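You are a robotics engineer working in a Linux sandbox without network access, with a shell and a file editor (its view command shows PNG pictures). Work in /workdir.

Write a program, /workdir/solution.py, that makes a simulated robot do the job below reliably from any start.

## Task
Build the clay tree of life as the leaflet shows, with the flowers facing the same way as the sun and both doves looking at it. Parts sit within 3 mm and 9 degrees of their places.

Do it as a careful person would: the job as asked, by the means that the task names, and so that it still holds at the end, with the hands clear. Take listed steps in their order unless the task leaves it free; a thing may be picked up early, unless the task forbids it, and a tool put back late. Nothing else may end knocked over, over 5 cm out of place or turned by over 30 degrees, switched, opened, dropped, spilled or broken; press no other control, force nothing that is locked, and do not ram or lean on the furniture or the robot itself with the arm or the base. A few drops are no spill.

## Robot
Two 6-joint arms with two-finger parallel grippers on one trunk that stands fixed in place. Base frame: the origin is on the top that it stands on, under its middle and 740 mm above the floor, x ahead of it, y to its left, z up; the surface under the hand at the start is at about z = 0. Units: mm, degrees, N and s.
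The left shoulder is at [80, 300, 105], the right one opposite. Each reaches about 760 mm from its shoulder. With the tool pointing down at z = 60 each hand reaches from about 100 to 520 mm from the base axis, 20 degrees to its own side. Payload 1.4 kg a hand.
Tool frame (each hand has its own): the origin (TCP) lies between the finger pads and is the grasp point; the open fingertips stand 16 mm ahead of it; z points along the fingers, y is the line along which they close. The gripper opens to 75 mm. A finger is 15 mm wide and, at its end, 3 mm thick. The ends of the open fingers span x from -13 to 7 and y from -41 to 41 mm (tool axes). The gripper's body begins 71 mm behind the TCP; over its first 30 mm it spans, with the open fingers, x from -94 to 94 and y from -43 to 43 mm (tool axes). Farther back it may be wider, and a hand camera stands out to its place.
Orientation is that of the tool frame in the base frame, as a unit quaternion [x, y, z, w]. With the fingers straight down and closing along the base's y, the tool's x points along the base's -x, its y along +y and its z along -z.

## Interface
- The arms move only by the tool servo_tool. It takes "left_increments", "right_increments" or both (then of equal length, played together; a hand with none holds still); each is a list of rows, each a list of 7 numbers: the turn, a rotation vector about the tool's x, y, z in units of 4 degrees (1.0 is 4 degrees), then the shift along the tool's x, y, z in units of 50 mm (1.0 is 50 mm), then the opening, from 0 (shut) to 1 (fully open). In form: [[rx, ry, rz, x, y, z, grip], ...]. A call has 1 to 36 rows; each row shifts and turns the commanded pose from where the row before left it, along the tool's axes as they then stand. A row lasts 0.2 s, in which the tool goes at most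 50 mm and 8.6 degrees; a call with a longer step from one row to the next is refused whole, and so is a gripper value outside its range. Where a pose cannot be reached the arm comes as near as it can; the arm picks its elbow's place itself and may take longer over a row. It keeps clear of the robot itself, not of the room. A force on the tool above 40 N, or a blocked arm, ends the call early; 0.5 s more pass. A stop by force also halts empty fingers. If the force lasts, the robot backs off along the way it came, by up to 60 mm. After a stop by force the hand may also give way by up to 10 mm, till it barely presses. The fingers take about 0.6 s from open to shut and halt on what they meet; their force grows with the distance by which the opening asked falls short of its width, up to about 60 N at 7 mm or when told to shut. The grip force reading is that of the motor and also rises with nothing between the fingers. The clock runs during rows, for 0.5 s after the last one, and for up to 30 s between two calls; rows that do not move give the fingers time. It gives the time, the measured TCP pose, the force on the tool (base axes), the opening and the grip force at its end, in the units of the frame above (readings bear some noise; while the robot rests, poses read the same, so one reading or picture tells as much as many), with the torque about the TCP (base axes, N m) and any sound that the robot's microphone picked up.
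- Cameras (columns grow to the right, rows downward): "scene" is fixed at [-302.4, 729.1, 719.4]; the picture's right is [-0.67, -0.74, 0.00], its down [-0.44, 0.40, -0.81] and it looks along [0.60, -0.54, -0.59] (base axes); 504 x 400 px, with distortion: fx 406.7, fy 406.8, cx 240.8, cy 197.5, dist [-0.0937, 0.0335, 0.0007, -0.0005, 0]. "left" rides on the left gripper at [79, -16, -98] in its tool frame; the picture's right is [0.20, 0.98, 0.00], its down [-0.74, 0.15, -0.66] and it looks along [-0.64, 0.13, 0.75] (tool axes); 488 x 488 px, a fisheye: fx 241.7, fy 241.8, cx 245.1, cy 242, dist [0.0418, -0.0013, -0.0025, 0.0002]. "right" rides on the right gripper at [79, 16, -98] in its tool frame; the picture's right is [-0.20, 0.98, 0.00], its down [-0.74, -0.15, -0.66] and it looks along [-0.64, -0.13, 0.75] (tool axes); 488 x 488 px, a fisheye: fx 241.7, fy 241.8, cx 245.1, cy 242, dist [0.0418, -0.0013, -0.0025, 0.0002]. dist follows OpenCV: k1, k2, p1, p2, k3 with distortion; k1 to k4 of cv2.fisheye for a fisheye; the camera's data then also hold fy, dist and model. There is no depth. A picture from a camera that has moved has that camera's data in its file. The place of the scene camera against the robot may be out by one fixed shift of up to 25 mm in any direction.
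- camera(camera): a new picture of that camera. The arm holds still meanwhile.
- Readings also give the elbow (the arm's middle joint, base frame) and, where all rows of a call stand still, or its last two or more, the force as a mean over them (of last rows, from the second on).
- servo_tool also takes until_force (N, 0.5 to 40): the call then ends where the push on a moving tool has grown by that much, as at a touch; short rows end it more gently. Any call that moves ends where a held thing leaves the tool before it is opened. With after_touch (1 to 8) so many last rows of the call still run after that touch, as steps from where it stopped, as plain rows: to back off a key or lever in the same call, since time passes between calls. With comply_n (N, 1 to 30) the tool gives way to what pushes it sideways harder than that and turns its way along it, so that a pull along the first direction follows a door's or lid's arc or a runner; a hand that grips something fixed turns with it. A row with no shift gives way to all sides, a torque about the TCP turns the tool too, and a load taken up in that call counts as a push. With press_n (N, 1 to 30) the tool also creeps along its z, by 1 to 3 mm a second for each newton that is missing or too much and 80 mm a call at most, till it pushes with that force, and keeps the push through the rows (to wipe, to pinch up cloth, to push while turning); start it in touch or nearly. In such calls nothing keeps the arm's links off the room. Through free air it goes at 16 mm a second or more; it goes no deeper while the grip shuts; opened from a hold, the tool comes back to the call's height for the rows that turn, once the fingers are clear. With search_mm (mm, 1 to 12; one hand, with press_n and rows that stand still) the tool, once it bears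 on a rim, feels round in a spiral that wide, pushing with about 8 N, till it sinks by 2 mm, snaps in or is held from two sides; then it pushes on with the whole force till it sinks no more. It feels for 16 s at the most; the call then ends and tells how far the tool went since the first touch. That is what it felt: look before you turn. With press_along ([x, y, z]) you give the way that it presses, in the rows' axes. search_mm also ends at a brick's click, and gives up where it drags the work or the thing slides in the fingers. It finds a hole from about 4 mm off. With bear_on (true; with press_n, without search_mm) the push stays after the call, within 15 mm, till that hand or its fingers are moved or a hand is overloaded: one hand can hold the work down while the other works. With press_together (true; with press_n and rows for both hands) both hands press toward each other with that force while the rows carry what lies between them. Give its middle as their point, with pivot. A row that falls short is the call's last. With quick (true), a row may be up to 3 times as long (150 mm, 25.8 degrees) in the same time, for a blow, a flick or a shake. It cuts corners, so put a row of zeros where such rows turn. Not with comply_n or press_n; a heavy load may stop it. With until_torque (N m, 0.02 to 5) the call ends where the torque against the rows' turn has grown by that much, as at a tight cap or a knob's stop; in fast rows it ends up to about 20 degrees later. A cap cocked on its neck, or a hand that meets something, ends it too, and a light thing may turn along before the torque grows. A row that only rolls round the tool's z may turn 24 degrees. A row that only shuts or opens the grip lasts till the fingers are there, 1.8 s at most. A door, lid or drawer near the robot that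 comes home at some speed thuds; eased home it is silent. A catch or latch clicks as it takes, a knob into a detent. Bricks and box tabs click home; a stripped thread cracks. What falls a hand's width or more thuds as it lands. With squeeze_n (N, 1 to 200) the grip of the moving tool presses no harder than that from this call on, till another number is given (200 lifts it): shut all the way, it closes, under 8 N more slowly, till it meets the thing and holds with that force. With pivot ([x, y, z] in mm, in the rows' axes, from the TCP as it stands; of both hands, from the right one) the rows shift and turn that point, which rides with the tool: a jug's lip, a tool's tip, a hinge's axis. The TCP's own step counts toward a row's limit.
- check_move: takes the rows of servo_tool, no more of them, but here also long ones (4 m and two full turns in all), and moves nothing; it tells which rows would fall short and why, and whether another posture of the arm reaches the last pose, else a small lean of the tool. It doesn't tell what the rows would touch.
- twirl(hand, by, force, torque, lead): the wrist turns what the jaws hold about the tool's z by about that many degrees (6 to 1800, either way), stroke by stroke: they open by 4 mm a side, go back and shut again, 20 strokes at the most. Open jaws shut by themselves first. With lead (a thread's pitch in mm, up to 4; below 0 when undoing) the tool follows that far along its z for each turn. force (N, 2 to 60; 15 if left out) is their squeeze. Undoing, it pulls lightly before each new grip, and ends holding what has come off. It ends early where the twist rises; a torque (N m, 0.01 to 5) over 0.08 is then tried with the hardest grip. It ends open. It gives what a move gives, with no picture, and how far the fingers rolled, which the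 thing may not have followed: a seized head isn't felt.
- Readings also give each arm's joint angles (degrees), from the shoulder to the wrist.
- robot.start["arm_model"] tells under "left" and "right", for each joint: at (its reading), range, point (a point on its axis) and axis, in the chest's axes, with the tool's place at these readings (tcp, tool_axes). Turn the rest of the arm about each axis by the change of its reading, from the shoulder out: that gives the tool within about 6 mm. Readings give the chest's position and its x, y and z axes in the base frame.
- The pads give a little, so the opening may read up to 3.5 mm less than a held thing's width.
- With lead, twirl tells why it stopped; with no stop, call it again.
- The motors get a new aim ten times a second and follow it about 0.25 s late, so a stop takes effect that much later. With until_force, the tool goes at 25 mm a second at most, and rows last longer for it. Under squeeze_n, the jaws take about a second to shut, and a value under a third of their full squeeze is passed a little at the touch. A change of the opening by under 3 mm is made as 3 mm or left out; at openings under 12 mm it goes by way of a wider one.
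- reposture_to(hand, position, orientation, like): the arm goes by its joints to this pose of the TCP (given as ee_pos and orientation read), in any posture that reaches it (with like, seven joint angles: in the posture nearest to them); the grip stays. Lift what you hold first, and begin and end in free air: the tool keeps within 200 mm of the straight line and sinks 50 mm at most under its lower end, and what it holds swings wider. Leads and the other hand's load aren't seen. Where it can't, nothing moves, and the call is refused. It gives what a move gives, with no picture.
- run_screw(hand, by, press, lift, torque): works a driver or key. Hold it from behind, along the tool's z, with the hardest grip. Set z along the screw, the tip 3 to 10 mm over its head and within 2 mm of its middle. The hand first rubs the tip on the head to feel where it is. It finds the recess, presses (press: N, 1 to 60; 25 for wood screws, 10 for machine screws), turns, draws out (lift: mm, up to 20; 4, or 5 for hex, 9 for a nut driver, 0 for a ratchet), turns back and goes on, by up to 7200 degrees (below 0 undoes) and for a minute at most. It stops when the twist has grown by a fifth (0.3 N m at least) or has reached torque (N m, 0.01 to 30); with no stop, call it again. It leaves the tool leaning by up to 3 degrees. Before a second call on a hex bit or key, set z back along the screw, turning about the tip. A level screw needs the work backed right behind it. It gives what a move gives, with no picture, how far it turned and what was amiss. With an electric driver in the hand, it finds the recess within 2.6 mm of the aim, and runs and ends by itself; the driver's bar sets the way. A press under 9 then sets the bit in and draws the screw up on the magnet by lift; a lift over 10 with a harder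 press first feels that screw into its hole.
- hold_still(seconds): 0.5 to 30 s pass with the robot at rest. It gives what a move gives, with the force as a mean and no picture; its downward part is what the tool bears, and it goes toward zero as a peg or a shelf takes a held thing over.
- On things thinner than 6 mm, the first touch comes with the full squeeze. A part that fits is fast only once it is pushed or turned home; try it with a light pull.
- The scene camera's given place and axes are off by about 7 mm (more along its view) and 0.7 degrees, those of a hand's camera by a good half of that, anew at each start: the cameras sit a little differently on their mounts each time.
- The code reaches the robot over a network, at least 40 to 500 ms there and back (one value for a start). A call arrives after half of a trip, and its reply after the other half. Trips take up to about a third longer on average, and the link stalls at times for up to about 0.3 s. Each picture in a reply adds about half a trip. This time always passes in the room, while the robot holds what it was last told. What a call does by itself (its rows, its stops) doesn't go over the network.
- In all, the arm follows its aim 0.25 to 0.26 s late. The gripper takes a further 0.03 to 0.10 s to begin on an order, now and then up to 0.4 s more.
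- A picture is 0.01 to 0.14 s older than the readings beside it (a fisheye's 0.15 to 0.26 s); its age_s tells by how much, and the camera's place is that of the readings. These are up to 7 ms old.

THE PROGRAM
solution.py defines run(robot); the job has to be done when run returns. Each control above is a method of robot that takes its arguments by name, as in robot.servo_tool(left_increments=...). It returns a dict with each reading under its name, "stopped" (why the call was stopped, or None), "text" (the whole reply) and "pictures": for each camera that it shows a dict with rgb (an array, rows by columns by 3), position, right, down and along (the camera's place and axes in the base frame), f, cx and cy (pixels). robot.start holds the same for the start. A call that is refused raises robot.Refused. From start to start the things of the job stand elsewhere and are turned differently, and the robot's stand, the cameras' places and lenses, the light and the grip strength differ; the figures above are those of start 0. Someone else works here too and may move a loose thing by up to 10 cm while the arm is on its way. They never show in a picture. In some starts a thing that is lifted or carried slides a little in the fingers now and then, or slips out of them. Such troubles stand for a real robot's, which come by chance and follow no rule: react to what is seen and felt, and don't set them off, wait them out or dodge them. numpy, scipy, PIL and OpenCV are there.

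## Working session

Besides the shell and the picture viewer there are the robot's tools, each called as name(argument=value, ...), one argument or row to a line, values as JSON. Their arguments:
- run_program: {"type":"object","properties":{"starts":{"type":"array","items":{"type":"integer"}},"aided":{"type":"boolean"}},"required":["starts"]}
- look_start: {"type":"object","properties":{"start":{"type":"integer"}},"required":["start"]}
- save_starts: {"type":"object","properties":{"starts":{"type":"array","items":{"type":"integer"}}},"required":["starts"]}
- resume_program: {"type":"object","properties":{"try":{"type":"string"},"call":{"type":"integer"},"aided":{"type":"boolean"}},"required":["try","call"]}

Start 0 reads:
time: 0.0
left_ee_pos: [399.8, 297.4, 113.5]
left_orientation: [-0.002, 1.0, -0.003, 0.004]
left_ft_force: [-0.4, -0.1, -1.0]
left_moment: [-0.01, 0.0, 0.02]
left_grip_width: 75.0
left_finger_force: 0.1
left_joint angles: [0.3, 24.6, 0.0, 77.1, 77.8, 89.7, 0.4]
left_elbow: [190.2, 299.0, 345.0]
right_ee_pos: [397.4, -299.2, 132.3]
right_orientation: [0.003, 1.0, -0.003, -0.001]
right_ft_force: [-0.1, 0.2, 0.9]
right_moment: [0.02, 0.03, -0.04]
right_grip_width: 75.0
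right_finger_force: 0.0
right_joint angles: [0.2, 24.8, 0.0, 72.6, 82.6, 90.3, 0.5]
right_elbow: [191.1, -298.8, 345.1]
chest position: [0.3, -0.1, 104.9]
chest axes: [[1.0, 0.0, 0.0], [0.0, 1.0, 0.0], [0.0, 0.0, 1.0]]
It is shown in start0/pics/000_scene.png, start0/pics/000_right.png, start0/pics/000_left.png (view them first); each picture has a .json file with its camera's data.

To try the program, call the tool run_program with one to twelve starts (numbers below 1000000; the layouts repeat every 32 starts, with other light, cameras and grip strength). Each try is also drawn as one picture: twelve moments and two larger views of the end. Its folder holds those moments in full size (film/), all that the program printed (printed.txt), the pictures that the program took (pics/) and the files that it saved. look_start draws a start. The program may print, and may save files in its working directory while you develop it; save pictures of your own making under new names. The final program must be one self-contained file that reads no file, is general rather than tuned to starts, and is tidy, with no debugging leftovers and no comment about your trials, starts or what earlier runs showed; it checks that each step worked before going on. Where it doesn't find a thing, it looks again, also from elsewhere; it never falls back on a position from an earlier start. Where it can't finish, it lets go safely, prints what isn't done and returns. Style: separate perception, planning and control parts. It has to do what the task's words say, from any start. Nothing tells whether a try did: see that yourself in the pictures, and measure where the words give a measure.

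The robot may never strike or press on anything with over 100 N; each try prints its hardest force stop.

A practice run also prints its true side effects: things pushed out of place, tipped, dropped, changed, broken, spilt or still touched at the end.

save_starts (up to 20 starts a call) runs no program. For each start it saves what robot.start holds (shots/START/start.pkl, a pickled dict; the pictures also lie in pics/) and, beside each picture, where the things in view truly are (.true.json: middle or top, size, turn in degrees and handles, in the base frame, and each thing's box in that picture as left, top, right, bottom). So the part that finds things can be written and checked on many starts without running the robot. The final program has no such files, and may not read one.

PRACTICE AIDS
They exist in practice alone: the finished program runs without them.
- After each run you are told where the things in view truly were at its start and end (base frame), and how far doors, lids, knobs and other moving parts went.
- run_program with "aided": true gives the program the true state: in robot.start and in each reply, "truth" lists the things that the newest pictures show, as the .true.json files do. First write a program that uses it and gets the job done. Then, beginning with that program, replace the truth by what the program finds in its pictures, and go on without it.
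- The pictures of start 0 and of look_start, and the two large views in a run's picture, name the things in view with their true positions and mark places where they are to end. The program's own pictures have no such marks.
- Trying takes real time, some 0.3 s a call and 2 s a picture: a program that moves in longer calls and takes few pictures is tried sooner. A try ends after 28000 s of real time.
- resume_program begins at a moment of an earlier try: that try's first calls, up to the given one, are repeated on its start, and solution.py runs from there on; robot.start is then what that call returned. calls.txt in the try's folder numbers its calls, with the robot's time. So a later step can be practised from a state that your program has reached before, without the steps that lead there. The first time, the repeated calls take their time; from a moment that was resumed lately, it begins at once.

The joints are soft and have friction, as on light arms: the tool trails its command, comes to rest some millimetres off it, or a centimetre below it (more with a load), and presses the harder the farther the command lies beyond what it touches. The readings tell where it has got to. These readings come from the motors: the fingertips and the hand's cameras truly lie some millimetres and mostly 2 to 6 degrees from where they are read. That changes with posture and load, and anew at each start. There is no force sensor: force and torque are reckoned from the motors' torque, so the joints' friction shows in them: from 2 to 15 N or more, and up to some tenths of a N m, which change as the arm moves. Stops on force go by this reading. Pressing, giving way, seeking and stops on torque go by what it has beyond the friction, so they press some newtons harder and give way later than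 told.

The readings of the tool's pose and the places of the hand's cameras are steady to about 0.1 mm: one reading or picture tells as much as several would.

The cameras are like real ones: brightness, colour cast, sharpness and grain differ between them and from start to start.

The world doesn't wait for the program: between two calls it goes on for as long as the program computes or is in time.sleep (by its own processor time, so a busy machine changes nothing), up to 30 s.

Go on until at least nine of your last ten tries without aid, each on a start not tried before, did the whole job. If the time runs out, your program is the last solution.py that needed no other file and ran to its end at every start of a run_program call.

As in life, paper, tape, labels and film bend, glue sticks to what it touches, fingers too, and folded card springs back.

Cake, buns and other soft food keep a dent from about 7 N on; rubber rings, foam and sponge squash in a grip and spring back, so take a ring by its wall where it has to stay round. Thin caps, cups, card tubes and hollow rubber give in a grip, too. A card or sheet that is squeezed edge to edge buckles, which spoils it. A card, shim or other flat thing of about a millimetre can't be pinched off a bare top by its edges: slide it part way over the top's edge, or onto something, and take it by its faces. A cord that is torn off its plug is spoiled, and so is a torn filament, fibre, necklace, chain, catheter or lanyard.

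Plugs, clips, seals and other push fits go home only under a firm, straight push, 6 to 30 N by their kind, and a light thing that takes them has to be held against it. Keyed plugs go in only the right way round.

```bash
cd /workdir; ls -laR . | head -50; cat start0/pics/*.json | head -150; nproc; free -g; python3 -c "import cv2, scipy, numpy; print(cv2.__version__, scipy.__version__, numpy.__version__)"; pip list 2>/dev/null
```

```text
.:
total 16
drwxr-xr-x  4 agent agent 4096 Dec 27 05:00 .
drwxr-xr-x 22 root  root  4096 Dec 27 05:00 ..
drwxr-xr-x  2 agent agent 4096 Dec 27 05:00 pics
drwxr-xr-x  3 agent agent 4096 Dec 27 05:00 start0

./pics:
total 8
drwxr-xr-x 2 agent agent 4096 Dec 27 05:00 .
drwxr-xr-x 4 agent agent 4096 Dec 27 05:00 ..

./start0:
total 12
drwxr-xr-x 3 agent agent 4096 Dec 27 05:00 .
drwxr-xr-x 4 agent agent 4096 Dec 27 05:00 ..
drwxr-xr-x 2 agent agent 4096 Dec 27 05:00 pics

./start0/pics:
total 1020
drwxr-xr-x 2 agent agent   4096 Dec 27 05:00 .
drwxr-xr-x 3 agent agent   4096 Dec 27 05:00 ..
-rw-r--r-- 1 agent agent    271 Jan  1  1970 000_left.json
-rw-r--r-- 1 agent agent 341896 Jan  1  1970 000_left.png
-rw-r--r-- 1 agent agent    274 Jan  1  1970 000_right.json
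-rw-r--r-- 1 agent agent 313598 Jan  1  1970 000_right.png
-rw-r--r-- 1 agent agent    276 Jan  1  1970 000_scene.json
-rw-r--r-- 1 agent agent 360987 Jan  1  1970 000_scene.png
{"position": [319.9, 281.9, 210.8], "right": [-0.2041, 0.9789, -0.0047], "down": [0.7331, 0.156, 0.662], "along": [0.6488, 0.1316, -0.7495], "f": 241.7, "cx": 245.1, "cy": 242.0, "fy": 241.8, "dist": [0.0418, -0.0013, -0.0025, 0.0002], "model": "fisheye", "age_s": 0.227}{"position": [320.1, -282.1, 229.8], "right": [0.2088, 0.978, -0.0046], "down": [0.7389, -0.1547, 0.6558], "along": [0.6406, -0.1403, -0.7549], "f": 241.7, "cx": 245.1, "cy": 242.0, "fy": 241.8, "dist": [0.0418, -0.0013, -0.0025, 0.0002], "model": "fisheye", "age_s": 0.233}{"position": [-302.4, 729.1, 719.4], "right": [-0.6727, -0.7399, 0.0], "down": [-0.4375, 0.3978, -0.8064], "along": [0.5966, -0.5425, -0.5914], "f": 406.7, "cx": 240.8, "cy": 197.5, "fy": 406.8, "dist": [-0.0937, 0.0335, 0.0007, -0.0005, 0], "model": "radial", "age_s": 0.036}2
               total        used        free      shared  buff/cache   available
Mem:               3           0           3           0           0           3
Swap:              0           0           0
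4.12.0 1.16.1 2.3.5
```

View /workdir/start0/pics/000_scene.png

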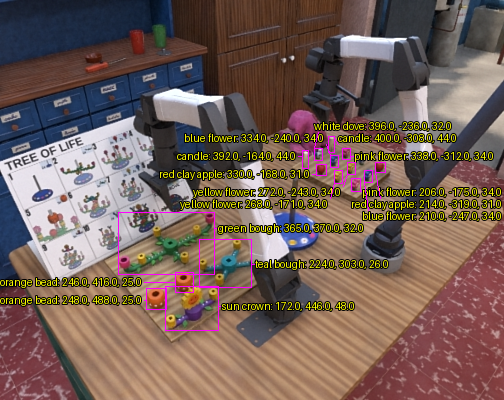

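View /workdir/start0/pics/000_right.png

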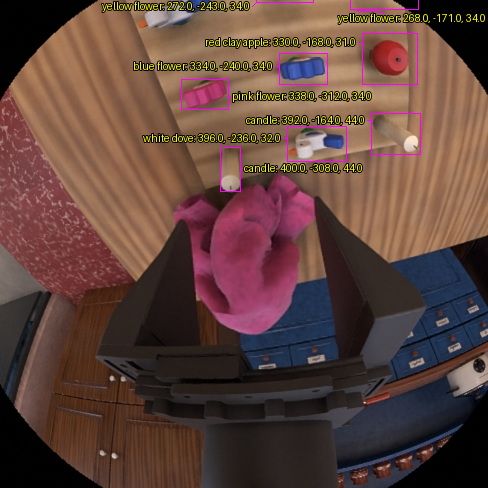

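View /workdir/start0/pics/000_left.png

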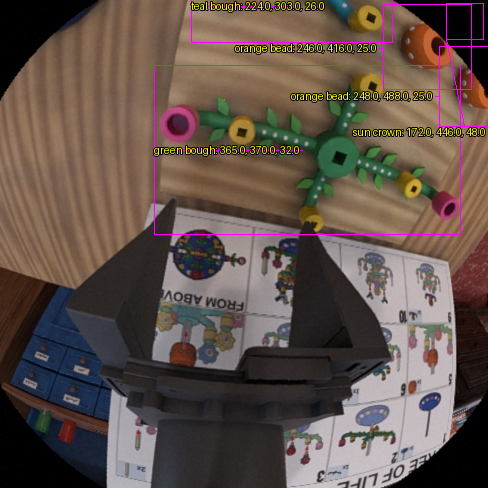

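save_starts(
  starts=[0,1,2,3,4,5,6,7,8,9,10,11,12,13,14,15],
)

```text
shots/0: start.pkl, pics/000_scene.true.json, pics/000_right.true.json, pics/000_left.true.json
shots/1: start.pkl, pics/000_scene.true.json, pics/000_right.true.json, pics/000_left.true.json
shots/2: start.pkl, pics/000_scene.true.json, pics/000_right.true.json, pics/000_left.true.json
shots/3: start.pkl, pics/000_scene.true.json, pics/000_right.true.json, pics/000_left.true.json
shots/4: start.pkl, pics/000_scene.true.json, pics/000_right.true.json, pics/000_left.true.json
shots/5: start.pkl, pics/000_scene.true.json, pics/000_right.true.json, pics/000_left.true.json
shots/6: start.pkl, pics/000_scene.true.json, pics/000_right.true.json, pics/000_left.true.json
shots/7: start.pkl, pics/000_scene.true.json, pics/000_right.true.json, pics/000_left.true.json
shots/8: start.pkl, pics/000_scene.true.json, pics/000_right.true.json, pics/000_left.true.json
shots/9: start.pkl, pics/000_scene.true.json, pics/000_right.true.json, pics/000_left.true.json
shots/10: start.pkl, pics/000_scene.true.json, pics/000_right.true.json, pics/000_left.true.json
shots/11: start.pkl, pics/000_scene.true.json, pics/000_right.true.json, pics/000_left.true.json
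shots/12: start.pkl, pics/000_scene.true.json, pics/000_right.true.json, pics/000_left.true.json
shots/13: start.pkl, pics/000_scene.true.json, pics/000_right.true.json, pics/000_left.true.json
shots/14: start.pkl, pics/000_scene.true.json, pics/000_right.true.json, pics/000_left.true.json
shots/15: start.pkl, pics/000_scene.true.json, pics/000_right.true.json, pics/000_left.true.json
```

look_start(
  start=1,
)

```text
time: 0.0
left_ee_pos: [397.1, 297.1, 132.9]
left_orientation: [-0.003, 1.0, -0.004, -0.001]
left_ft_force: [-0.2, 0.1, -0.2]
left_moment: [0.03, 0.01, 0.02]
left_grip_width: 74.9
left_finger_force: 0.1
left_joint angles: [0.2, 24.8, 0.0, 72.5, 82.8, 89.6, 0.5]
left_elbow: [191.0, 299.0, 345.0]
right_ee_pos: [398.7, -297.4, 131.1]
right_orientation: [0.003, 1.0, 0.003, 0.002]
right_ft_force: [-0.3, 0.1, 0.2]
right_moment: [0.03, 0.03, 0.01]
right_grip_width: 74.9
right_finger_force: 0.2
right_joint angles: [0.2, 24.8, 0.0, 72.8, 82.1, 89.8, 0.6]
right_elbow: [191.0, -299.2, 345.0]
chest position: [-0.1, -0.0, 105.0]
chest axes: [[1.0, 0.0, 0.0], [0.0, 1.0, 0.0], [0.0, 0.0, 1.0]]
pictures: runs/002_start1/pics/000_scene.png, runs/002_start1/pics/000_right.png, runs/002_start1/pics/000_left.png
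```

```bash
cd /workdir; ls shots/0 shots/0/pics; cat shots/0/pics/000_scene.true.json; echo; cat shots/0/pics/000_left.true.json; echo; python3 -c "
import pickle
d=pickle.load(open('shots/0/start.pkl','rb'))
for k,v in d.items():
    if k=='pictures':
        for c,p in v.items(): print(c,{a:(b if a!='rgb' else b.shape) for a,b in p.items()})
    else: print(k,v)
"
```

```text
shots/0:
pics
start.pkl

shots/0/pics:
000_left.json
000_left.png
000_left.true.json
000_right.json
000_right.png
000_right.true.json
000_scene.json
000_scene.png
000_scene.true.json
{"time_s": 0.0, "things": [{"name": "green bough", "centre": [365.0, 370.0, 32.0], "size": [270.0, 143.0, 49.0], "yaw": -91.0, "tilt": 0, "foot_top_z": [8.0, 57.0], "box": [118, 212, 214, 274]}, {"name": "teal bough", "centre": [224.0, 303.0, 26.0], "size": [123.0, 81.0, 33.0], "yaw": -91.0, "tilt": 0, "foot_top_z": [9.0, 42.0], "box": [199, 239, 251, 287]}, {"name": "sun crown", "centre": [172.0, 446.0, 48.0], "size": [127.0, 41.0, 77.0], "yaw": -91.0, "tilt": 0, "foot_top_z": [9.0, 86.0], "box": [165, 286, 218, 330]}, {"name": "orange bead", "centre": [248.0, 488.0, 25.0], "size": [40.0, 40.0, 32.0], "yaw": -91.0, "tilt": 0, "foot_top_z": [9.0, 41.0], "box": [146, 288, 166, 309]}, {"name": "orange bead", "centre": [246.0, 416.0, 25.0], "size": [40.0, 40.0, 32.0], "yaw": -91.0, "tilt": 0, "foot_top_z": [9.0, 41.0], "box": [175, 272, 193, 292]}, {"name": "candle", "centre": [392.0, -164.0, 44.0], "size": [14.0, 14.0, 78.0], "yaw": -87.0, "tilt": 0, "foot_top_z": [5.0, 83.0], "box": [302, 150, 308, 168]}, {"name": "candle", "centre": [400.0, -308.0, 44.0], "size": [14.0, 14.0, 78.0], "yaw": -87.0, "tilt": 0, "foot_top_z": [5.0, 83.0], "box": [328, 136, 334, 152]}, {"name": "pink flower", "centre": [338.0, -312.0, 34.0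], "size": [31.0, 15.0, 51.0], "yaw": -87.0, "tilt": 0, "foot_top_z": [8.0, 59.0], "box": [342, 148, 350, 159]}, {"name": "pink flower", "centre": [206.0, -175.0, 34.0], "size": [31.0, 15.0, 51.0], "yaw": -87.0, "tilt": 0, "foot_top_z": [8.0, 59.0], "box": [351, 178, 360, 191]}, {"name": "red clay apple", "centre": [330.0, -168.0, 31.0], "size": [29.0, 29.0, 45.0], "yaw": -87.0, "tilt": 0, "foot_top_z": [8.0, 53.0], "box": [316, 164, 326, 175]}, {"name": "red clay apple", "centre": [214.0, -319.0, 31.0], "size": [29.0, 29.0, 45.0], "yaw": -87.0, "tilt": 0, "foot_top_z": [8.0, 53.0], "box": [375, 162, 385, 172]}, {"name": "yellow flower", "centre": [272.0, -243.0, 34.0], "size": [31.0, 15.0, 51.0], "yaw": -87.0, "tilt": 0, "foot_top_z": [8.0, 59.0], "box": [347, 162, 355, 174]}, {"name": "yellow flower", "centre": [268.0, -171.0, 34.0], "size": [31.0, 15.0, 51.0], "yaw": -87.0, "tilt": 0, "foot_top_z": [8.0, 59.0], "box": [334, 170, 342, 183]}, {"name": "blue flower", "centre": [210.0, -247.0, 34.0], "size": [31.0, 15.0, 51.0], "yaw": -87.0, "tilt": 0, "foot_top_z": [8.0, 59.0], "box": [364, 170, 372, 182]}, {"name": "blue flower", "centre": [334.0, -240.0, 34.0], "size": [31.0, 15.0, 51.0], "yaw": -87.0, "tilt": 0, "foot_top_z": [8.0, 59.0], "box": [330, 155, 338, 167]}, {"name": "white dove", "centre": [396.0, -236.0, 32.0], "size": [48.0, 15.0, 48.0], "yaw": -87.0, "tilt": 0, "foot_top_z": [8.0, 56.0], "box": [314, 148, 322, 160]}]}
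{"time_s": 0.0, "things": [{"name": "green bough", "centre": [365.0, 370.0, 32.0], "size": [270.0, 143.0, 49.0], "yaw": -91.0, "tilt": 0, "foot_top_z": [8.0, 57.0], "box": [154, 65, 460, 234]}, {"name": "teal bough", "centre": [224.0, 303.0, 26.0], "size": [123.0, 81.0, 33.0], "yaw": -91.0, "tilt": 0, "foot_top_z": [9.0, 42.0], "box": [191, -43, 392, 42]}, {"name": "sun crown", "centre": [172.0, 446.0, 48.0], "size": [127.0, 41.0, 77.0], "yaw": -91.0, "tilt": 0, "foot_top_z": [9.0, 86.0], "box": [446, 3, 483, 39]}, {"name": "orange bead", "centre": [248.0, 488.0, 25.0], "size": [40.0, 40.0, 32.0], "yaw": -91.0, "tilt": 0, "foot_top_z": [9.0, 41.0], "box": [439, 46, 512, 126]}, {"name": "orange bead", "centre": [246.0, 416.0, 25.0], "size": [40.0, 40.0, 32.0], "yaw": -91.0, "tilt": 0, "foot_top_z": [9.0, 41.0], "box": [383, 4, 471, 89]}, {"name": "candle", "centre": [392.0, -164.0, 44.0], "size": [14.0, 14.0, 78.0], "yaw": -87.0, "tilt": 0, "foot_top_z": [5.0, 83.0]}, {"name": "candle", "centre": [400.0, -308.0, 44.0], "size": [14.0, 14.0, 78.0], "yaw": -87.0, "tilt": 0, "foot_top_z": [5.0, 83.0]}, {"name": "pink flower", "centre": [338.0, -312.0, 34.0], "size": [31.0, 15.0, 51.0], "yaw": -87.0, "tilt": 0, "foot_top_z": [8.0, 59.0]}, {"name": "pink flower", "centre": [206.0, -175.0, 34.0], "size": [31.0, 15.0, 51.0], "yaw": -87.0, "tilt": 0, "foot_top_z": [8.0, 59.0]}, {"name": "red clay apple", "centre": [330.0, -168.0, 31.0], "size": [29.0, 29.0, 45.0], "yaw": -87.0, "tilt": 0, "foot_top_z": [8.0, 53.0]}, {"name": "red clay apple", "centre": [214.0, -319.0, 31.0], "size": [29.0, 29.0, 45.0], "yaw": -87.0, "tilt": 0, "foot_top_z": [8.0, 53.0]}, {"name": "yellow flower", "centre": [272.0, -243.0, 34.0], "size": [31.0, 15.0, 51.0], "yaw": -87.0, "tilt": 0, "foot_top_z": [8.0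, 59.0]}, {"name": "yellow flower", "centre": [268.0, -171.0, 34.0], "size": [31.0, 15.0, 51.0], "yaw": -87.0, "tilt": 0, "foot_top_z": [8.0, 59.0]}, {"name": "blue flower", "centre": [210.0, -247.0, 34.0], "size": [31.0, 15.0, 51.0], "yaw": -87.0, "tilt": 0, "foot_top_z": [8.0, 59.0]}, {"name": "blue flower", "centre": [334.0, -240.0, 34.0], "size": [31.0, 15.0, 51.0], "yaw": -87.0, "tilt": 0, "foot_top_z": [8.0, 59.0]}, {"name": "white dove", "centre": [396.0, -236.0, 32.0], "size": [48.0, 15.0, 48.0], "yaw": -87.0, "tilt": 0, "foot_top_z": [8.0, 56.0]}]}
stopped None
text time: 0.0
left_ee_pos: [399.8, 297.4, 113.5]
left_orientation: [-0.002, 1.0, -0.003, 0.004]
left_ft_force: [-0.4, -0.1, -1.0]
left_moment: [-0.01, 0.0, 0.02]
left_grip_width: 75.0
left_finger_force: 0.1
left_joint angles: [0.3, 24.6, 0.0, 77.1, 77.8, 89.7, 0.4]
left_elbow: [190.2, 299.0, 345.0]
right_ee_pos: [397.4, -299.2, 132.3]
right_orientation: [0.003, 1.0, -0.003, -0.001]
right_ft_force: [-0.1, 0.2, 0.9]
right_moment: [0.02, 0.03, -0.04]
right_grip_width: 75.0
right_finger_force: 0.0
right_joint angles: [0.2, 24.8, 0.0, 72.6, 82.6, 90.3, 0.5]
right_elbow: [191.1, -298.8, 345.1]
chest position: [0.3, -0.1, 104.9]
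chest axes: [[1.0, 0.0, 0.0], [0.0, 1.0, 0.0], [0.0, 0.0, 1.0]]
time 0.0
left_ee_pos [399.8, 297.4, 113.5]
left_orientation [-0.002, 1.0, -0.003, 0.004]
left_ft_force [-0.4, -0.1, -1.0]
left_moment [-0.01, 0.0, 0.02]
left_grip_width 75.0
left_finger_force 0.1
left_joint angles [0.3, 24.6, 0.0, 77.1, 77.8, 89.7, 0.4]
left_elbow [190.2, 299.0, 345.0]
right_ee_pos [397.4, -299.2, 132.3]
right_orientation [0.003, 1.0, -0.003, -0.001]
right_ft_force [-0.1, 0.2, 0.9]
right_moment [0.02, 0.03, -0.04]
right_grip_width 75.0
right_finger_force 0.0
right_joint angles [0.2, 24.8, 0.0, 72.6, 82.6, 90.3, 0.5]
right_elbow [191.1, -298.8, 345.1]
chest position [0.3, -0.1, 104.9]
chest axes [[1.0, 0.0, 0.0], [0.0, 1.0, 0.0], [0.0, 0.0, 1.0]]
scene {'position': array([-302.4,  729.1,  719.4]), 'right': array([-0.6727, -0.7399,  0.    ]), 'down': array([-0.4375,  0.3978, -0.8064]), 'along': array([ 0.5966, -0.5425, -0.5914]), 'f': 406.7, 'cx': 240.8, 'cy': 197.5, 'fy': 406.8, 'dist': array([-0.0937,  0.0335,  0.0007, -0.0005,  0.    ]), 'model': 'radial', 'age_s': 0.036, 'rgb': (400, 504, 3)}
right {'position': array([ 320.1, -282.1,  229.8]), 'right': array([ 0.2088,  0.978 , -0.0046]), 'down': array([ 0.7389, -0.1547,  0.6558]), 'along': array([ 0.6406, -0.1403, -0.7549]), 'f': 241.7, 'cx': 245.1, 'cy': 242.0, 'fy': 241.8, 'dist': array([ 0.0418, -0.0013, -0.0025,  0.0002]), 'model': 'fisheye', 'age_s': 0.233, 'rgb': (488, 488, 3)}
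left {'position': array([319.9, 281.9, 210.8]), 'right': array([-0.2041,  0.9789, -0.0047]), 'down': array([0.7331, 0.156 , 0.662 ]), 'along': array([ 0.6488,  0.1316, -0.7495]), 'f': 241.7, 'cx': 245.1, 'cy': 242.0, 'fy': 241.8, 'dist': array([ 0.0418, -0.0013, -0.0025,  0.0002]), 'model': 'fisheye', 'age_s': 0.227, 'rgb': (488, 488, 3)}
arm_model {'left': {'at': [0.26, 24.57, 0.0, 77.14, 77.79, 89.72, 0.42], 'range': [[-148.0, 173.0], [-88.0, 118.0], [0.0, 0.0], [2.0, 175.0], [-88.0, 88.0], [2.0, 178.0], [-118.0, 118.0]], 'point': [[60.0, 300.0, -40.9], [80.0, 299.9, 0.0], [80.0, 299.9, 0.0], [189.8, 299.4, 240.1], [441.9, 298.2, 249.1], [482.0, 298.1, 175.5], [442.8, 298.1, 139.8]], 'axis': [[0.0, 0.0, -1.0], [0.0046, 1.0, 0.0], [0.0, 0.0, 0.0], [0.0046, 1.0, 0.0], [0.0046, 1.0, 0.0], [1.0, -0.0046, 0.0086], [-0.0086, 0.0048, 1.0]], 'slides': [False, False, False, False, False, False, False], 'tcp': [399.9, 297.3, 8.5], 'tool_axes': [[-1.0, -0.0027, -0.0086], [-0.0026, 1.0, -0.0049], [0.0086, -0.0048, -1.0]]}, 'right': {'at': [0.24, 24.83, 0.0, 72.61, 82.63, 90.34, 0.5], 'range': [[-148.0, 173.0], [-88.0, 118.0], [0.0, 0.0], [2.0, 175.0], [-88.0, 88.0], [2.0, 178.0], [-118.0, 118.0]], 'point': [[60.0, -300.0, -40.9], [80.0, -299.9, 0.0], [80.0, -299.9, 0.0], [190.9, -299.4, 239.6], [441.6, -298.4, 267.4], [481.0, -298.2, 193.4], [441.4, -298.6, 158.1]], 'axis': [[0.0, 0.0, 1.0], [-0.0043, 1.0, 0.0], [0.0, 0.0, 0.0], [-0.0043, 1.0, 0.0], [-0.0043, 1.0, 0.0], [-1.0, -0.0043, 0.0012], [-0.0011, -0.0059, -1.0]], 'slides': [False, False, False, False, False, False, False], 'tcp': [397.3, -299.2, 27.2], 'tool_axes': [[-1.0, 0.0045, 0.0011], [0.0045, 1.0, -0.0059], [-0.0011, -0.0059, -1.0]]}}
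```

View /workdir/runs/002_start1/pics/000_scene.png

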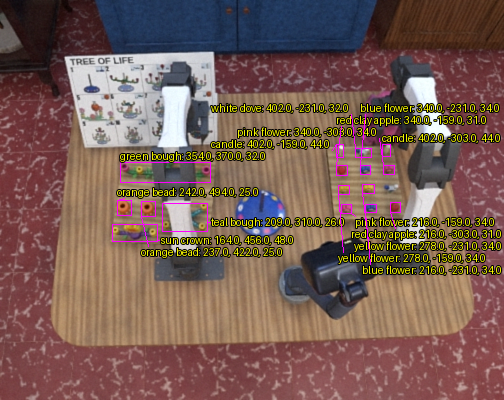

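save_starts(
  starts=[16,17,18,19,20,21,22,23,24,25,26,27,28,29,30,31],
)

```text
shots/16: start.pkl, pics/000_scene.true.json, pics/000_right.true.json, pics/000_left.true.json
shots/17: start.pkl, pics/000_scene.true.json, pics/000_right.true.json, pics/000_left.true.json
shots/18: start.pkl, pics/000_scene.true.json, pics/000_right.true.json, pics/000_left.true.json
shots/19: start.pkl, pics/000_scene.true.json, pics/000_right.true.json, pics/000_left.true.json
shots/20: start.pkl, pics/000_scene.true.json, pics/000_right.true.json, pics/000_left.true.json
shots/21: start.pkl, pics/000_scene.true.json, pics/000_right.true.json, pics/000_left.true.json
shots/22: start.pkl, pics/000_scene.true.json, pics/000_right.true.json, pics/000_left.true.json
shots/23: start.pkl, pics/000_scene.true.json, pics/000_right.true.json, pics/000_left.true.json
shots/24: start.pkl, pics/000_scene.true.json, pics/000_right.true.json, pics/000_left.true.json
shots/25: start.pkl, pics/000_scene.true.json, pics/000_right.true.json, pics/000_left.true.json
shots/26: start.pkl, pics/000_scene.true.json, pics/000_right.true.json, pics/000_left.true.json
shots/27: start.pkl, pics/000_scene.true.json, pics/000_right.true.json, pics/000_left.true.json
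shots/28: start.pkl, pics/000_scene.true.json, pics/000_right.true.json, pics/000_left.true.json
shots/29: start.pkl, pics/000_scene.true.json, pics/000_right.true.json, pics/000_left.true.json
shots/30: start.pkl, pics/000_scene.true.json, pics/000_right.true.json, pics/000_left.true.json
shots/31: start.pkl, pics/000_scene.true.json, pics/000_right.true.json, pics/000_left.true.json
```

```bash
cd /workdir; mkdir -p tmp; cat > tmp/m.py <<'E'
import pickle, numpy as np, cv2, json
for g in range(4):
    ims=[]
    for s in range(g*8,g*8+8):
        d=pickle.load(open(f'shots/{s}/start.pkl','rb'))
        im=d['pictures']['scene']['rgb'][:,:,::-1].copy()
        im=cv2.resize(im,(504,400))
        cv2.putText(im,str(s),(5,25),0,0.8,(0,255,255),2)
        ims.append(im)
    cv2.imwrite(f'tmp/scenes{g}.png',np.vstack([np.hstack(ims[:4]),np.hstack(ims[4:])]))
for s in range(32):
    d=pickle.load(open(f'shots/{s}/start.pkl','rb'))
    p=d['pictures']
    print(s,p['scene']['position'],p['scene']['rgb'].shape,p['scene']['f'],p['left']['rgb'].shape,p['left']['f'],p['left']['model'],d['left_ee_pos'],d['right_ee_pos'],d['chest position'])
    t=json.load(open(f'shots/{s}/pics/000_scene.true.json'))
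    print('    ',len(t['things']),[(x['name'],x['centre'][:2],x['yaw']) for x in t['things'] if x['name'] in('green bough','teal bough','sun crown','white dove') or x['name'] not in ('orange bead','candle','pink flower','blue flower','yellow flower','red clay apple')])
E
python3 tmp/m.py
```

```text
0 [-302.4  729.1  719.4] (400, 504, 3) 406.7 (488, 488, 3) 241.7 fisheye [399.8, 297.4, 113.5] [397.4, -299.2, 132.3] [0.3, -0.1, 104.9]
     16 [('green bough', [365.0, 370.0], -91.0), ('teal bough', [224.0, 303.0], -91.0), ('sun crown', [172.0, 446.0], -91.0), ('white dove', [396.0, -236.0], -87.0)]
1 [-294.8  158.5 1393.2] (400, 504, 3) 500.2 (488, 488, 3) 241.7 fisheye [397.1, 297.1, 132.9] [398.7, -297.4, 131.1] [-0.1, -0.0, 105.0]
     16 [('green bough', [354.0, 370.0], -94.0), ('teal bough', [209.0, 310.0], -94.0), ('sun crown', [164.0, 456.0], -94.0), ('white dove', [402.0, -231.0], -90.0)]
2 [-272.   904.  1119.3] (400, 504, 3) 500.2 (488, 488, 3) 241.7 fisheye [398.6, 297.5, 123.2] [399.8, -297.1, 130.9] [-0.1, -0.0, 104.9]
     16 [('green bough', [365.0, 369.0], -91.0), ('teal bough', [224.0, 301.0], -91.0), ('sun crown', [171.0, 444.0], -91.0), ('white dove', [373.0, -251.0], -91.0)]
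3 [ -76.2  122.3 1110.9] (400, 504, 3) 436.9 (488, 488, 3) 241.7 fisheye [398.2, 297.4, 135.0] [398.7, -297.3, 131.1] [0.1, -0.1, 105.0]
     16 [('green bough', [359.0, 389.0], -88.0), ('teal bough', [222.0, 313.0], -88.0), ('sun crown', [161.0, 453.0], -88.0), ('white dove', [379.0, -265.0], -96.0)]
4 [-299.2  139.5 1393.2] (400, 504, 3) 500.2 (488, 488, 3) 241.7 fisheye [396.8, 297.2, 133.2] [399.0, -297.4, 131.3] [-0.0, 0.2, 105.0]
     16 [('green bough', [359.0, 371.0], -91.0), ('teal bough', [218.0, 302.0], -91.0), ('sun crown', [164.0, 445.0], -91.0), ('white dove', [399.0, -228.0], -87.0)]
5 [-297.9  639.9  816.5] (400, 504, 3) 405.4 (488, 488, 3) 241.7 fisheye [397.3, 296.8, 132.8] [396.9, -297.4, 131.3] [0.1, 0.0, 105.0]
     16 [('green bough', [356.0, 376.0], -93.0), ('teal bough', [213.0, 313.0], -93.0), ('sun crown', [165.0, 457.0], -93.0), ('white dove', [384.0, -279.0], -102.0)]
6 [-131.3  817.4  746.9] (400, 504, 3) 426.8 (488, 488, 3) 241.7 fisheye [399.7, 297.3, 108.9] [399.1, -297.8, 131.1] [-0.0, -0.0, 105.0]
     16 [('green bough', [350.0, 375.0], -93.0), ('teal bough', [207.0, 312.0], -93.0), ('sun crown', [159.0, 456.0], -93.0), ('white dove', [383.0, -230.0], -90.0)]
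7 [ -98.8  512.5 1412.8] (400, 504, 3) 500.2 (488, 488, 3) 241.7 fisheye [398.8, 297.0, 131.8] [398.8, -298.0, 131.1] [0.0, -0.1, 105.1]
     16 [('green bough', [401.0, 416.0], -96.0), ('teal bough', [255.0, 360.0], -96.0), ('sun crown', [214.0, 507.0], -96.0), ('white dove', [447.0, -223.0], -89.0)]
8 [ -93.9  107.9 1101.7] (400, 504, 3) 437.0 (488, 488, 3) 241.7 fisheye [399.1, 297.3, 130.9] [399.8, -297.3, 131.0] [0.2, -0.1, 105.2]
     16 [('green bough', [362.0, 380.0], -89.0), ('teal bough', [223.0, 306.0], -89.0), ('sun crown', [165.0, 447.0], -89.0), ('white dove', [394.0, -229.0], -83.0)]
9 [ -76.3  157.2 1111.1] (400, 504, 3) 428.9 (488, 488, 3) 241.7 fisheye [396.9, 296.8, 132.2] [397.5, -297.4, 131.1] [0.0, -0.1, 105.2]
     16 [('green bough', [358.0, 377.0], -91.0), ('teal bough', [218.0, 308.0], -91.0), ('sun crown', [164.0, 451.0], -91.0), ('white dove', [376.0, -264.0], -94.0)]
10 [ -65.5  224.8 1106.1] (400, 504, 3) 413.9 (488, 488, 3) 241.7 fisheye [398.5, 297.6, 132.1] [398.9, -297.7, 131.1] [-0.0, -0.0, 104.9]
     16 [('green bough', [370.0, 385.0], -90.0), ('teal bough', [230.0, 315.0], -90.0), ('sun crown', [175.0, 457.0], -90.0), ('white dove', [376.0, -244.0], -88.0)]
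11 [ -81.   146.3 1110.1] (400, 504, 3) 435.3 (488, 488, 3) 241.7 fisheye [397.6, 297.1, 138.1] [398.2, -297.8, 131.1] [0.1, 0.1, 104.9]
     16 [('green bough', [360.0, 387.0], -89.0), ('teal bough', [221.0, 315.0], -89.0), ('sun crown', [164.0, 456.0], -89.0), ('white dove', [372.0, -259.0], -92.0)]
12 [-142.7  230.1 1456.7] (400, 504, 3) 500.2 (488, 488, 3) 241.7 fisheye [397.3, 298.1, 132.7] [399.3, -297.2, 131.0] [0.1, 0.2, 105.1]
     16 [('green bough', [370.0, 385.0], -90.0), ('teal bough', [230.0, 315.0], -90.0), ('sun crown', [175.0, 457.0], -90.0), ('white dove', [393.0, -252.0], -83.0)]
13 [ -23.8  156.9 1120.7] (400, 504, 3) 427.5 (488, 488, 3) 241.7 fisheye [398.8, 296.9, 122.7] [397.2, -297.3, 131.8] [-0.0, 0.1, 105.1]
     16 [('green bough', [356.0, 383.0], -90.0), ('teal bough', [216.0, 312.0], -90.0), ('sun crown', [160.0, 454.0], -90.0), ('white dove', [379.0, -254.0], -96.0)]
14 [ -89.9  178.9 1099.3] (400, 504, 3) 432.7 (488, 488, 3) 241.7 fisheye [398.9, 297.3, 128.8] [399.7, -297.1, 130.7] [-0.2, -0.0, 105.0]
     16 [('green bough', [357.0, 389.0], -85.0), ('teal bough', [223.0, 308.0], -85.0), ('sun crown', [157.0, 445.0], -85.0), ('white dove', [380.0, -240.0], -90.0)]
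15 [ -18.4  200.  1119.5] (400, 504, 3) 411.0 (488, 488, 3) 241.7 fisheye [399.6, 297.3, 122.5] [398.9, -297.3, 131.2] [0.0, -0.1, 105.0]
     16 [('green bough', [370.0, 385.0], -90.0), ('teal bough', [230.0, 315.0], -90.0), ('sun crown', [175.0, 457.0], -90.0), ('white dove', [384.0, -251.0], -94.0)]
16 [-173.3  697.5  851.4] (400, 504, 3) 406.6 (488, 488, 3) 241.7 fisheye [399.8, 297.4, 109.7] [399.3, -297.1, 131.0] [0.0, -0.0, 105.1]
     16 [('green bough', [370.0, 385.0], -90.0), ('teal bough', [230.0, 315.0], -90.0), ('sun crown', [175.0, 457.0], -90.0), ('white dove', [376.0, -254.0], -91.0)]
17 [-169.7  117.9 1441.2] (400, 504, 3) 500.2 (488, 488, 3) 241.7 fisheye [398.6, 297.0, 136.0] [399.2, -297.3, 131.0] [-0.1, 0.1, 104.9]
     16 [('green bough', [370.0, 385.0], -90.0), ('teal bough', [230.0, 315.0], -90.0), ('sun crown', [175.0, 457.0], -90.0), ('white dove', [383.0, -226.0], -86.0)]
18 [-133.5  507.3 1396.4] (400, 504, 3) 500.2 (488, 488, 3) 241.7 fisheye [396.9, 297.4, 132.1] [398.9, -297.7, 131.0] [-0.2, -0.1, 105.0]
     16 [('green bough', [370.0, 385.0], -90.0), ('teal bough', [230.0, 315.0], -90.0), ('sun crown', [175.0, 457.0], -90.0), ('white dove', [390.0, -271.0], -100.0)]
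19 [-156.   626.7  929.7] (400, 504, 3) 399.1 (488, 488, 3) 241.7 fisheye [397.8, 297.6, 124.1] [399.7, -297.6, 130.7] [0.2, -0.1, 105.2]
     16 [('green bough', [393.0, 444.0], -86.0), ('teal bough', [258.0, 365.0], -86.0), ('sun crown', [194.0, 503.0], -86.0), ('white dove', [432.0, -216.0], -89.0)]
20 [ -87.4  227.7 1106.1] (400, 504, 3) 414.0 (488, 488, 3) 241.7 fisheye [398.3, 297.2, 136.3] [398.1, -297.9, 131.1] [-0.0, 0.1, 105.0]
     16 [('green bough', [370.0, 385.0], -90.0), ('teal bough', [230.0, 315.0], -90.0), ('sun crown', [175.0, 457.0], -90.0), ('white dove', [395.0, -256.0], -85.0)]
21 [-164.9  209.2 1440.1] (400, 504, 3) 500.2 (488, 488, 3) 241.7 fisheye [398.6, 297.4, 132.0] [399.2, -297.4, 131.0] [-0.0, 0.1, 105.0]
     16 [('green bough', [370.0, 385.0], -90.0), ('teal bough', [230.0, 315.0], -90.0), ('sun crown', [175.0, 457.0], -90.0), ('white dove', [389.0, -237.0], -90.0)]
22 [  -3.9  174.6 1125.4] (400, 504, 3) 414.3 (488, 488, 3) 241.7 fisheye [399.9, 297.1, 110.5] [398.4, -297.6, 130.9] [-0.1, -0.1, 105.0]
     16 [('green bough', [370.0, 385.0], -90.0), ('teal bough', [230.0, 315.0], -90.0), ('sun crown', [175.0, 457.0], -90.0), ('white dove', [385.0, -247.0], -92.0)]
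23 [ -48.2  200.5 1119.1] (400, 504, 3) 410.7 (488, 488, 3) 241.7 fisheye [398.9, 297.1, 131.9] [398.6, -297.7, 131.0] [0.3, 0.0, 105.0]
     16 [('green bough', [355.0, 390.0], -87.0), ('teal bough', [219.0, 313.0], -87.0), ('sun crown', [157.0, 452.0], -87.0), ('white dove', [402.0, -265.0], -92.0)]
24 [-295.1  199.7 1403.2] (400, 504, 3) 500.2 (488, 488, 3) 241.7 fisheye [398.9, 297.3, 127.1] [399.4, -297.4, 130.8] [0.1, 0.0, 105.0]
     16 [('green bough', [370.0, 385.0], -90.0), ('teal bough', [230.0, 315.0], -90.0), ('sun crown', [175.0, 457.0], -90.0), ('white dove', [394.0, -264.0], -92.0)]
25 [-154.3  692.7  863.4] (400, 504, 3) 415.6 (488, 488, 3) 241.7 fisheye [398.2, 297.4, 135.1] [399.2, -297.4, 131.0] [-0.1, 0.0, 104.8]
     16 [('green bough', [370.0, 385.0], -90.0), ('teal bough', [230.0, 315.0], -90.0), ('sun crown', [175.0, 457.0], -90.0), ('white dove', [392.0, -230.0], -89.0)]
26 [ -48.3  177.4 1113.8] (400, 504, 3) 422.5 (488, 488, 3) 241.7 fisheye [398.5, 297.3, 132.1] [398.8, -297.2, 131.1] [0.1, 0.0, 104.9]
     16 [('green bough', [370.0, 385.0], -90.0), ('teal bough', [230.0, 315.0], -90.0), ('sun crown', [175.0, 457.0], -90.0), ('white dove', [387.0, -260.0], -98.0)]
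27 [ -68.9  109.6 1106.8] (400, 504, 3) 433.3 (488, 488, 3) 241.7 fisheye [396.8, 297.0, 132.1] [399.2, -297.6, 130.9] [0.1, -0.1, 105.1]
     16 [('green bough', [364.0, 382.0], -91.0), ('teal bough', [222.0, 315.0], -91.0), ('sun crown', [171.0, 458.0], -91.0), ('white dove', [383.0, -248.0], -95.0)]
28 [-244.2  150.9 1423.4] (400, 504, 3) 500.2 (488, 488, 3) 241.7 fisheye [399.9, 296.6, 109.5] [397.9, -297.9, 131.2] [0.1, 0.0, 105.0]
     16 [('green bough', [349.0, 376.0], -89.0), ('teal bough', [211.0, 304.0], -89.0), ('sun crown', [153.0, 445.0], -89.0), ('white dove', [402.0, -262.0], -93.0)]
29 [   7.3  416.1 1082.8] (400, 504, 3) 367.9 (488, 488, 3) 241.7 fisheye [398.4, 297.8, 129.1] [398.2, -297.6, 131.2] [-0.2, -0.0, 105.1]
     16 [('green bough', [348.0, 379.0], -91.0), ('teal bough', [207.0, 311.0], -91.0), ('sun crown', [154.0, 453.0], -91.0), ('white dove', [393.0, -259.0], -98.0)]
30 [-260.1   82.1 1417.8] (400, 504, 3) 500.2 (488, 488, 3) 241.7 fisheye [399.3, 297.0, 124.6] [398.4, -297.6, 131.0] [-0.0, 0.0, 105.1]
     16 [('green bough', [367.0, 384.0], -91.0), ('teal bough', [226.0, 316.0], -91.0), ('sun crown', [173.0, 458.0], -91.0), ('white dove', [385.0, -263.0], -94.0)]
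31 [-252.4  142.8 1411.4] (400, 504, 3) 500.2 (488, 488, 3) 241.7 fisheye [398.5, 297.7, 132.2] [398.8, -297.5, 131.1] [0.2, -0.1, 105.0]
     16 [('green bough', [359.0, 378.0], -89.0), ('teal bough', [219.0, 306.0], -89.0), ('sun crown', [163.0, 448.0], -89.0), ('white dove', [392.0, -223.0], -86.0)]
```

View /workdir/tmp/scenes0.png

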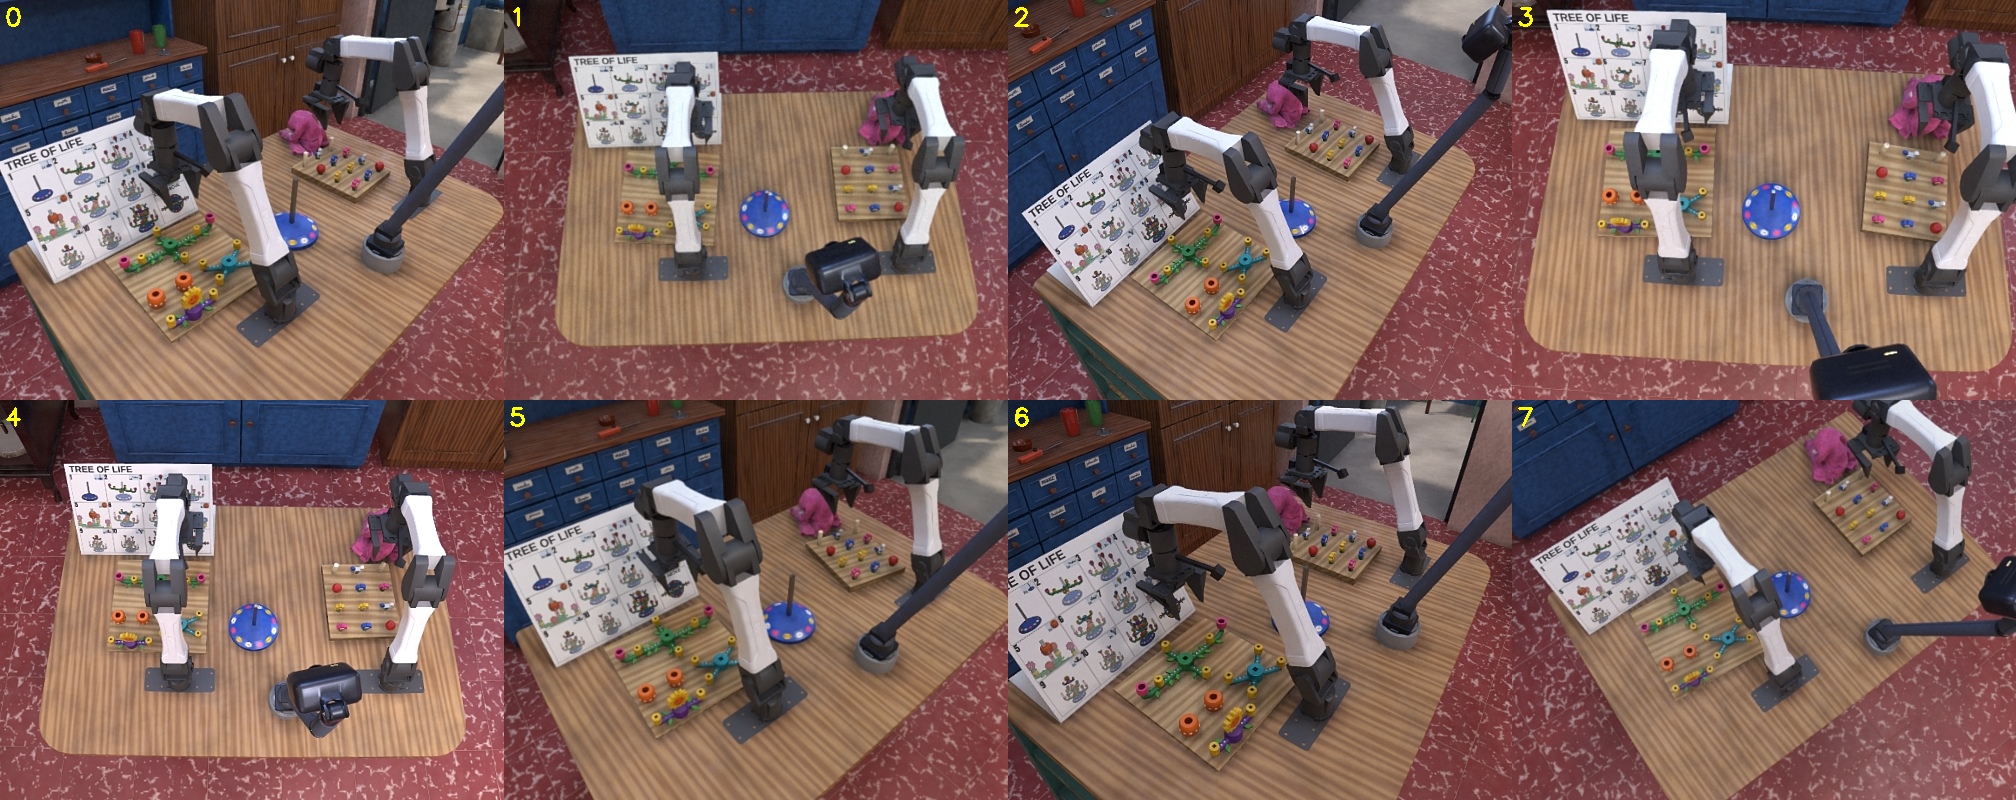

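```bash
cd /workdir; cat > tmp/cam.py <<'E'
import numpy as np, cv2, json
def ray(p,uv):
    uv=np.asarray(uv,float).reshape(-1,1,2)
    K=np.array([[p['f'],0,p['cx']],[0,p.get('fy',p['f']),p['cy']],[0,0,1]])
    if p.get('model')=='fisheye':
        n=cv2.fisheye.undistortPoints(uv,K,np.array(p['dist'],float))
    else: n=cv2.undistortPoints(uv,K,np.array(p['dist'],float))
    n=n.reshape(-1,2)
    R=np.array([p['right'],p['down'],p['along']]).T
    return np.c_[n,np.ones(len(n))]@R.T
def onz(p,uv,z=0):
    d=ray(p,uv); o=np.array(p['position'],float)
    return o+d*((z-o[2])/d[:,2])[:,None]
E
cat > tmp/a.py <<'E'
import sys; sys.path.insert(0,'tmp')
from cam import *
p=json.load(open('shots/1/pics/000_scene.json'))
print(onz(p,[[82,148],[216,146],[260,214]]))
for z in (150,200,250,300): print(onz(p,[[66,56],[213,52]],z))
p=json.load(open('shots/0/pics/000_scene.json'))
print(onz(p,[[55,280]]))
for z in (150,200,250,300): print(onz(p,[[0,162]],z))
E
python3 tmp/a.py
```

```text
[[481.4374588  640.36488649   0.        ]
 [473.28497359 212.55969368   0.        ]
 [238.65742891  84.20276992   0.        ]]
[[728.66233956 673.05973803 150.        ]
 [723.74755614 212.35531808 150.        ]]
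[[687.49992243 652.36476787 200.        ]
 [682.78280565 210.18932234 200.        ]]
[[646.3375053  631.66979771 250.        ]
 [641.81805516 208.0233266  250.        ]]
[[605.17508817 610.97482755 300.        ]
 [600.85330467 205.85733086 300.        ]]
[[475.43647531 620.17616029   0.        ]]
[[846.83697766 589.91560746 150.        ]]
[[745.92048858 602.13762999 200.        ]]
[[645.0039995  614.35965252 250.        ]]
[[544.08751042 626.58167504 300.        ]]
```

```bash
cd /workdir; cat > lib0.py <<'E'
import numpy as np, cv2, pickle
from scipy.spatial.transform import Rotation as Rot
np.set_printoptions(precision=1, suppress=True, linewidth=160)
DOWN = np.diag([-1.0, 1.0, -1.0])
def orient(yaw=0, pitch=0, roll=0):
    return (Rot.from_euler('z', yaw, degrees=True)*Rot.from_euler('y', -pitch, degrees=True)).as_matrix() @ DOWN @ Rot.from_euler('z', roll, degrees=True).as_matrix()
class Arm:
    def __init__(s, robot, side):
        s.r, s.side = robot, side
        s.last = robot.start
        s.R, s.p = s.read()
        s.grip = s.last[side+'_grip_width']/75
    def read(s):
        return Rot.from_quat(s.last[s.side+'_orientation']).as_matrix(), np.array(s.last[s.side+'_ee_pos'], float)
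    def rows(s, R, p, step=35., ang=7., grip=None):
        if grip is not None: s.grip = grip
        rv = Rot.from_matrix(s.R.T @ R).as_rotvec()
        n = max(1, int(np.ceil(max(np.linalg.norm(p-s.p)/step, np.degrees(np.linalg.norm(rv))/ang))))
        out = []
        d = (np.asarray(p, float)-s.p)/n
        dR = Rot.from_rotvec(rv/n).as_matrix()
        for i in range(n):
            out.append([*map(float, np.degrees(rv/n)/4), *map(float, s.R.T @ d/50), float(min(1, s.grip))])
            s.R = s.R @ dR; s.p = s.p + d
        return out
    def go(s, R, p, step=35., ang=7., grip=None, wait=0, **kw):
        rows = s.rows(R, np.asarray(p, float), step, ang, grip)
        rows += [[0.]*6+[float(min(1, s.grip))]]*wait
        for i in range(0, len(rows), 36):
            s.last = s.r.servo_tool(**{s.side+'_increments': rows[i:i+36]}, **kw)
        Rm, pm = s.read()
        print(s.side, 'cmd', s.p, 'err', pm-s.p, 'rot', np.degrees(Rot.from_matrix(Rm @ s.R.T).as_rotvec()), 'F', s.last[s.side+'_ft_force'], s.last['stopped'], s.last[s.side+'_joint angles'], 't', s.last['time'])
        return s.last
LOG = []
def snap(robot, cam, tag=''):
    r = robot.camera(camera=cam)
    LOG.append((tag, cam, r))
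    pickle.dump(LOG, open('log.pkl', 'wb'))
    return r
E
cat lib0.py > solution.py; cat >> solution.py <<'E'
def run(robot):
    L = Arm(robot, 'left')
    r = L.go(orient(), L.p + [-50, 0, 40])
    print(r['text'], list(r['pictures']))
    n = np.array([-0.83, 0, 0.56]); u = np.array([0.56, 0, 0.83])
    L.go(orient(0, 50), [380, 300, 230])
    r = snap(robot, 'left'); print(r['text'])
    for h, ys in ((230, (260, 370, 480, 580)), (150, (580, 480, 370, 260)), (80, (260, 370, 480, 580))):
        for y in ys:
            c = np.array([477, y, 0]) + u*h
            L.go(orient(0, 40), c + n*50 + u*25 + [0, 0, 10], wait=1)
            snap(robot, 'left')
E
```

```text
(no output)
```

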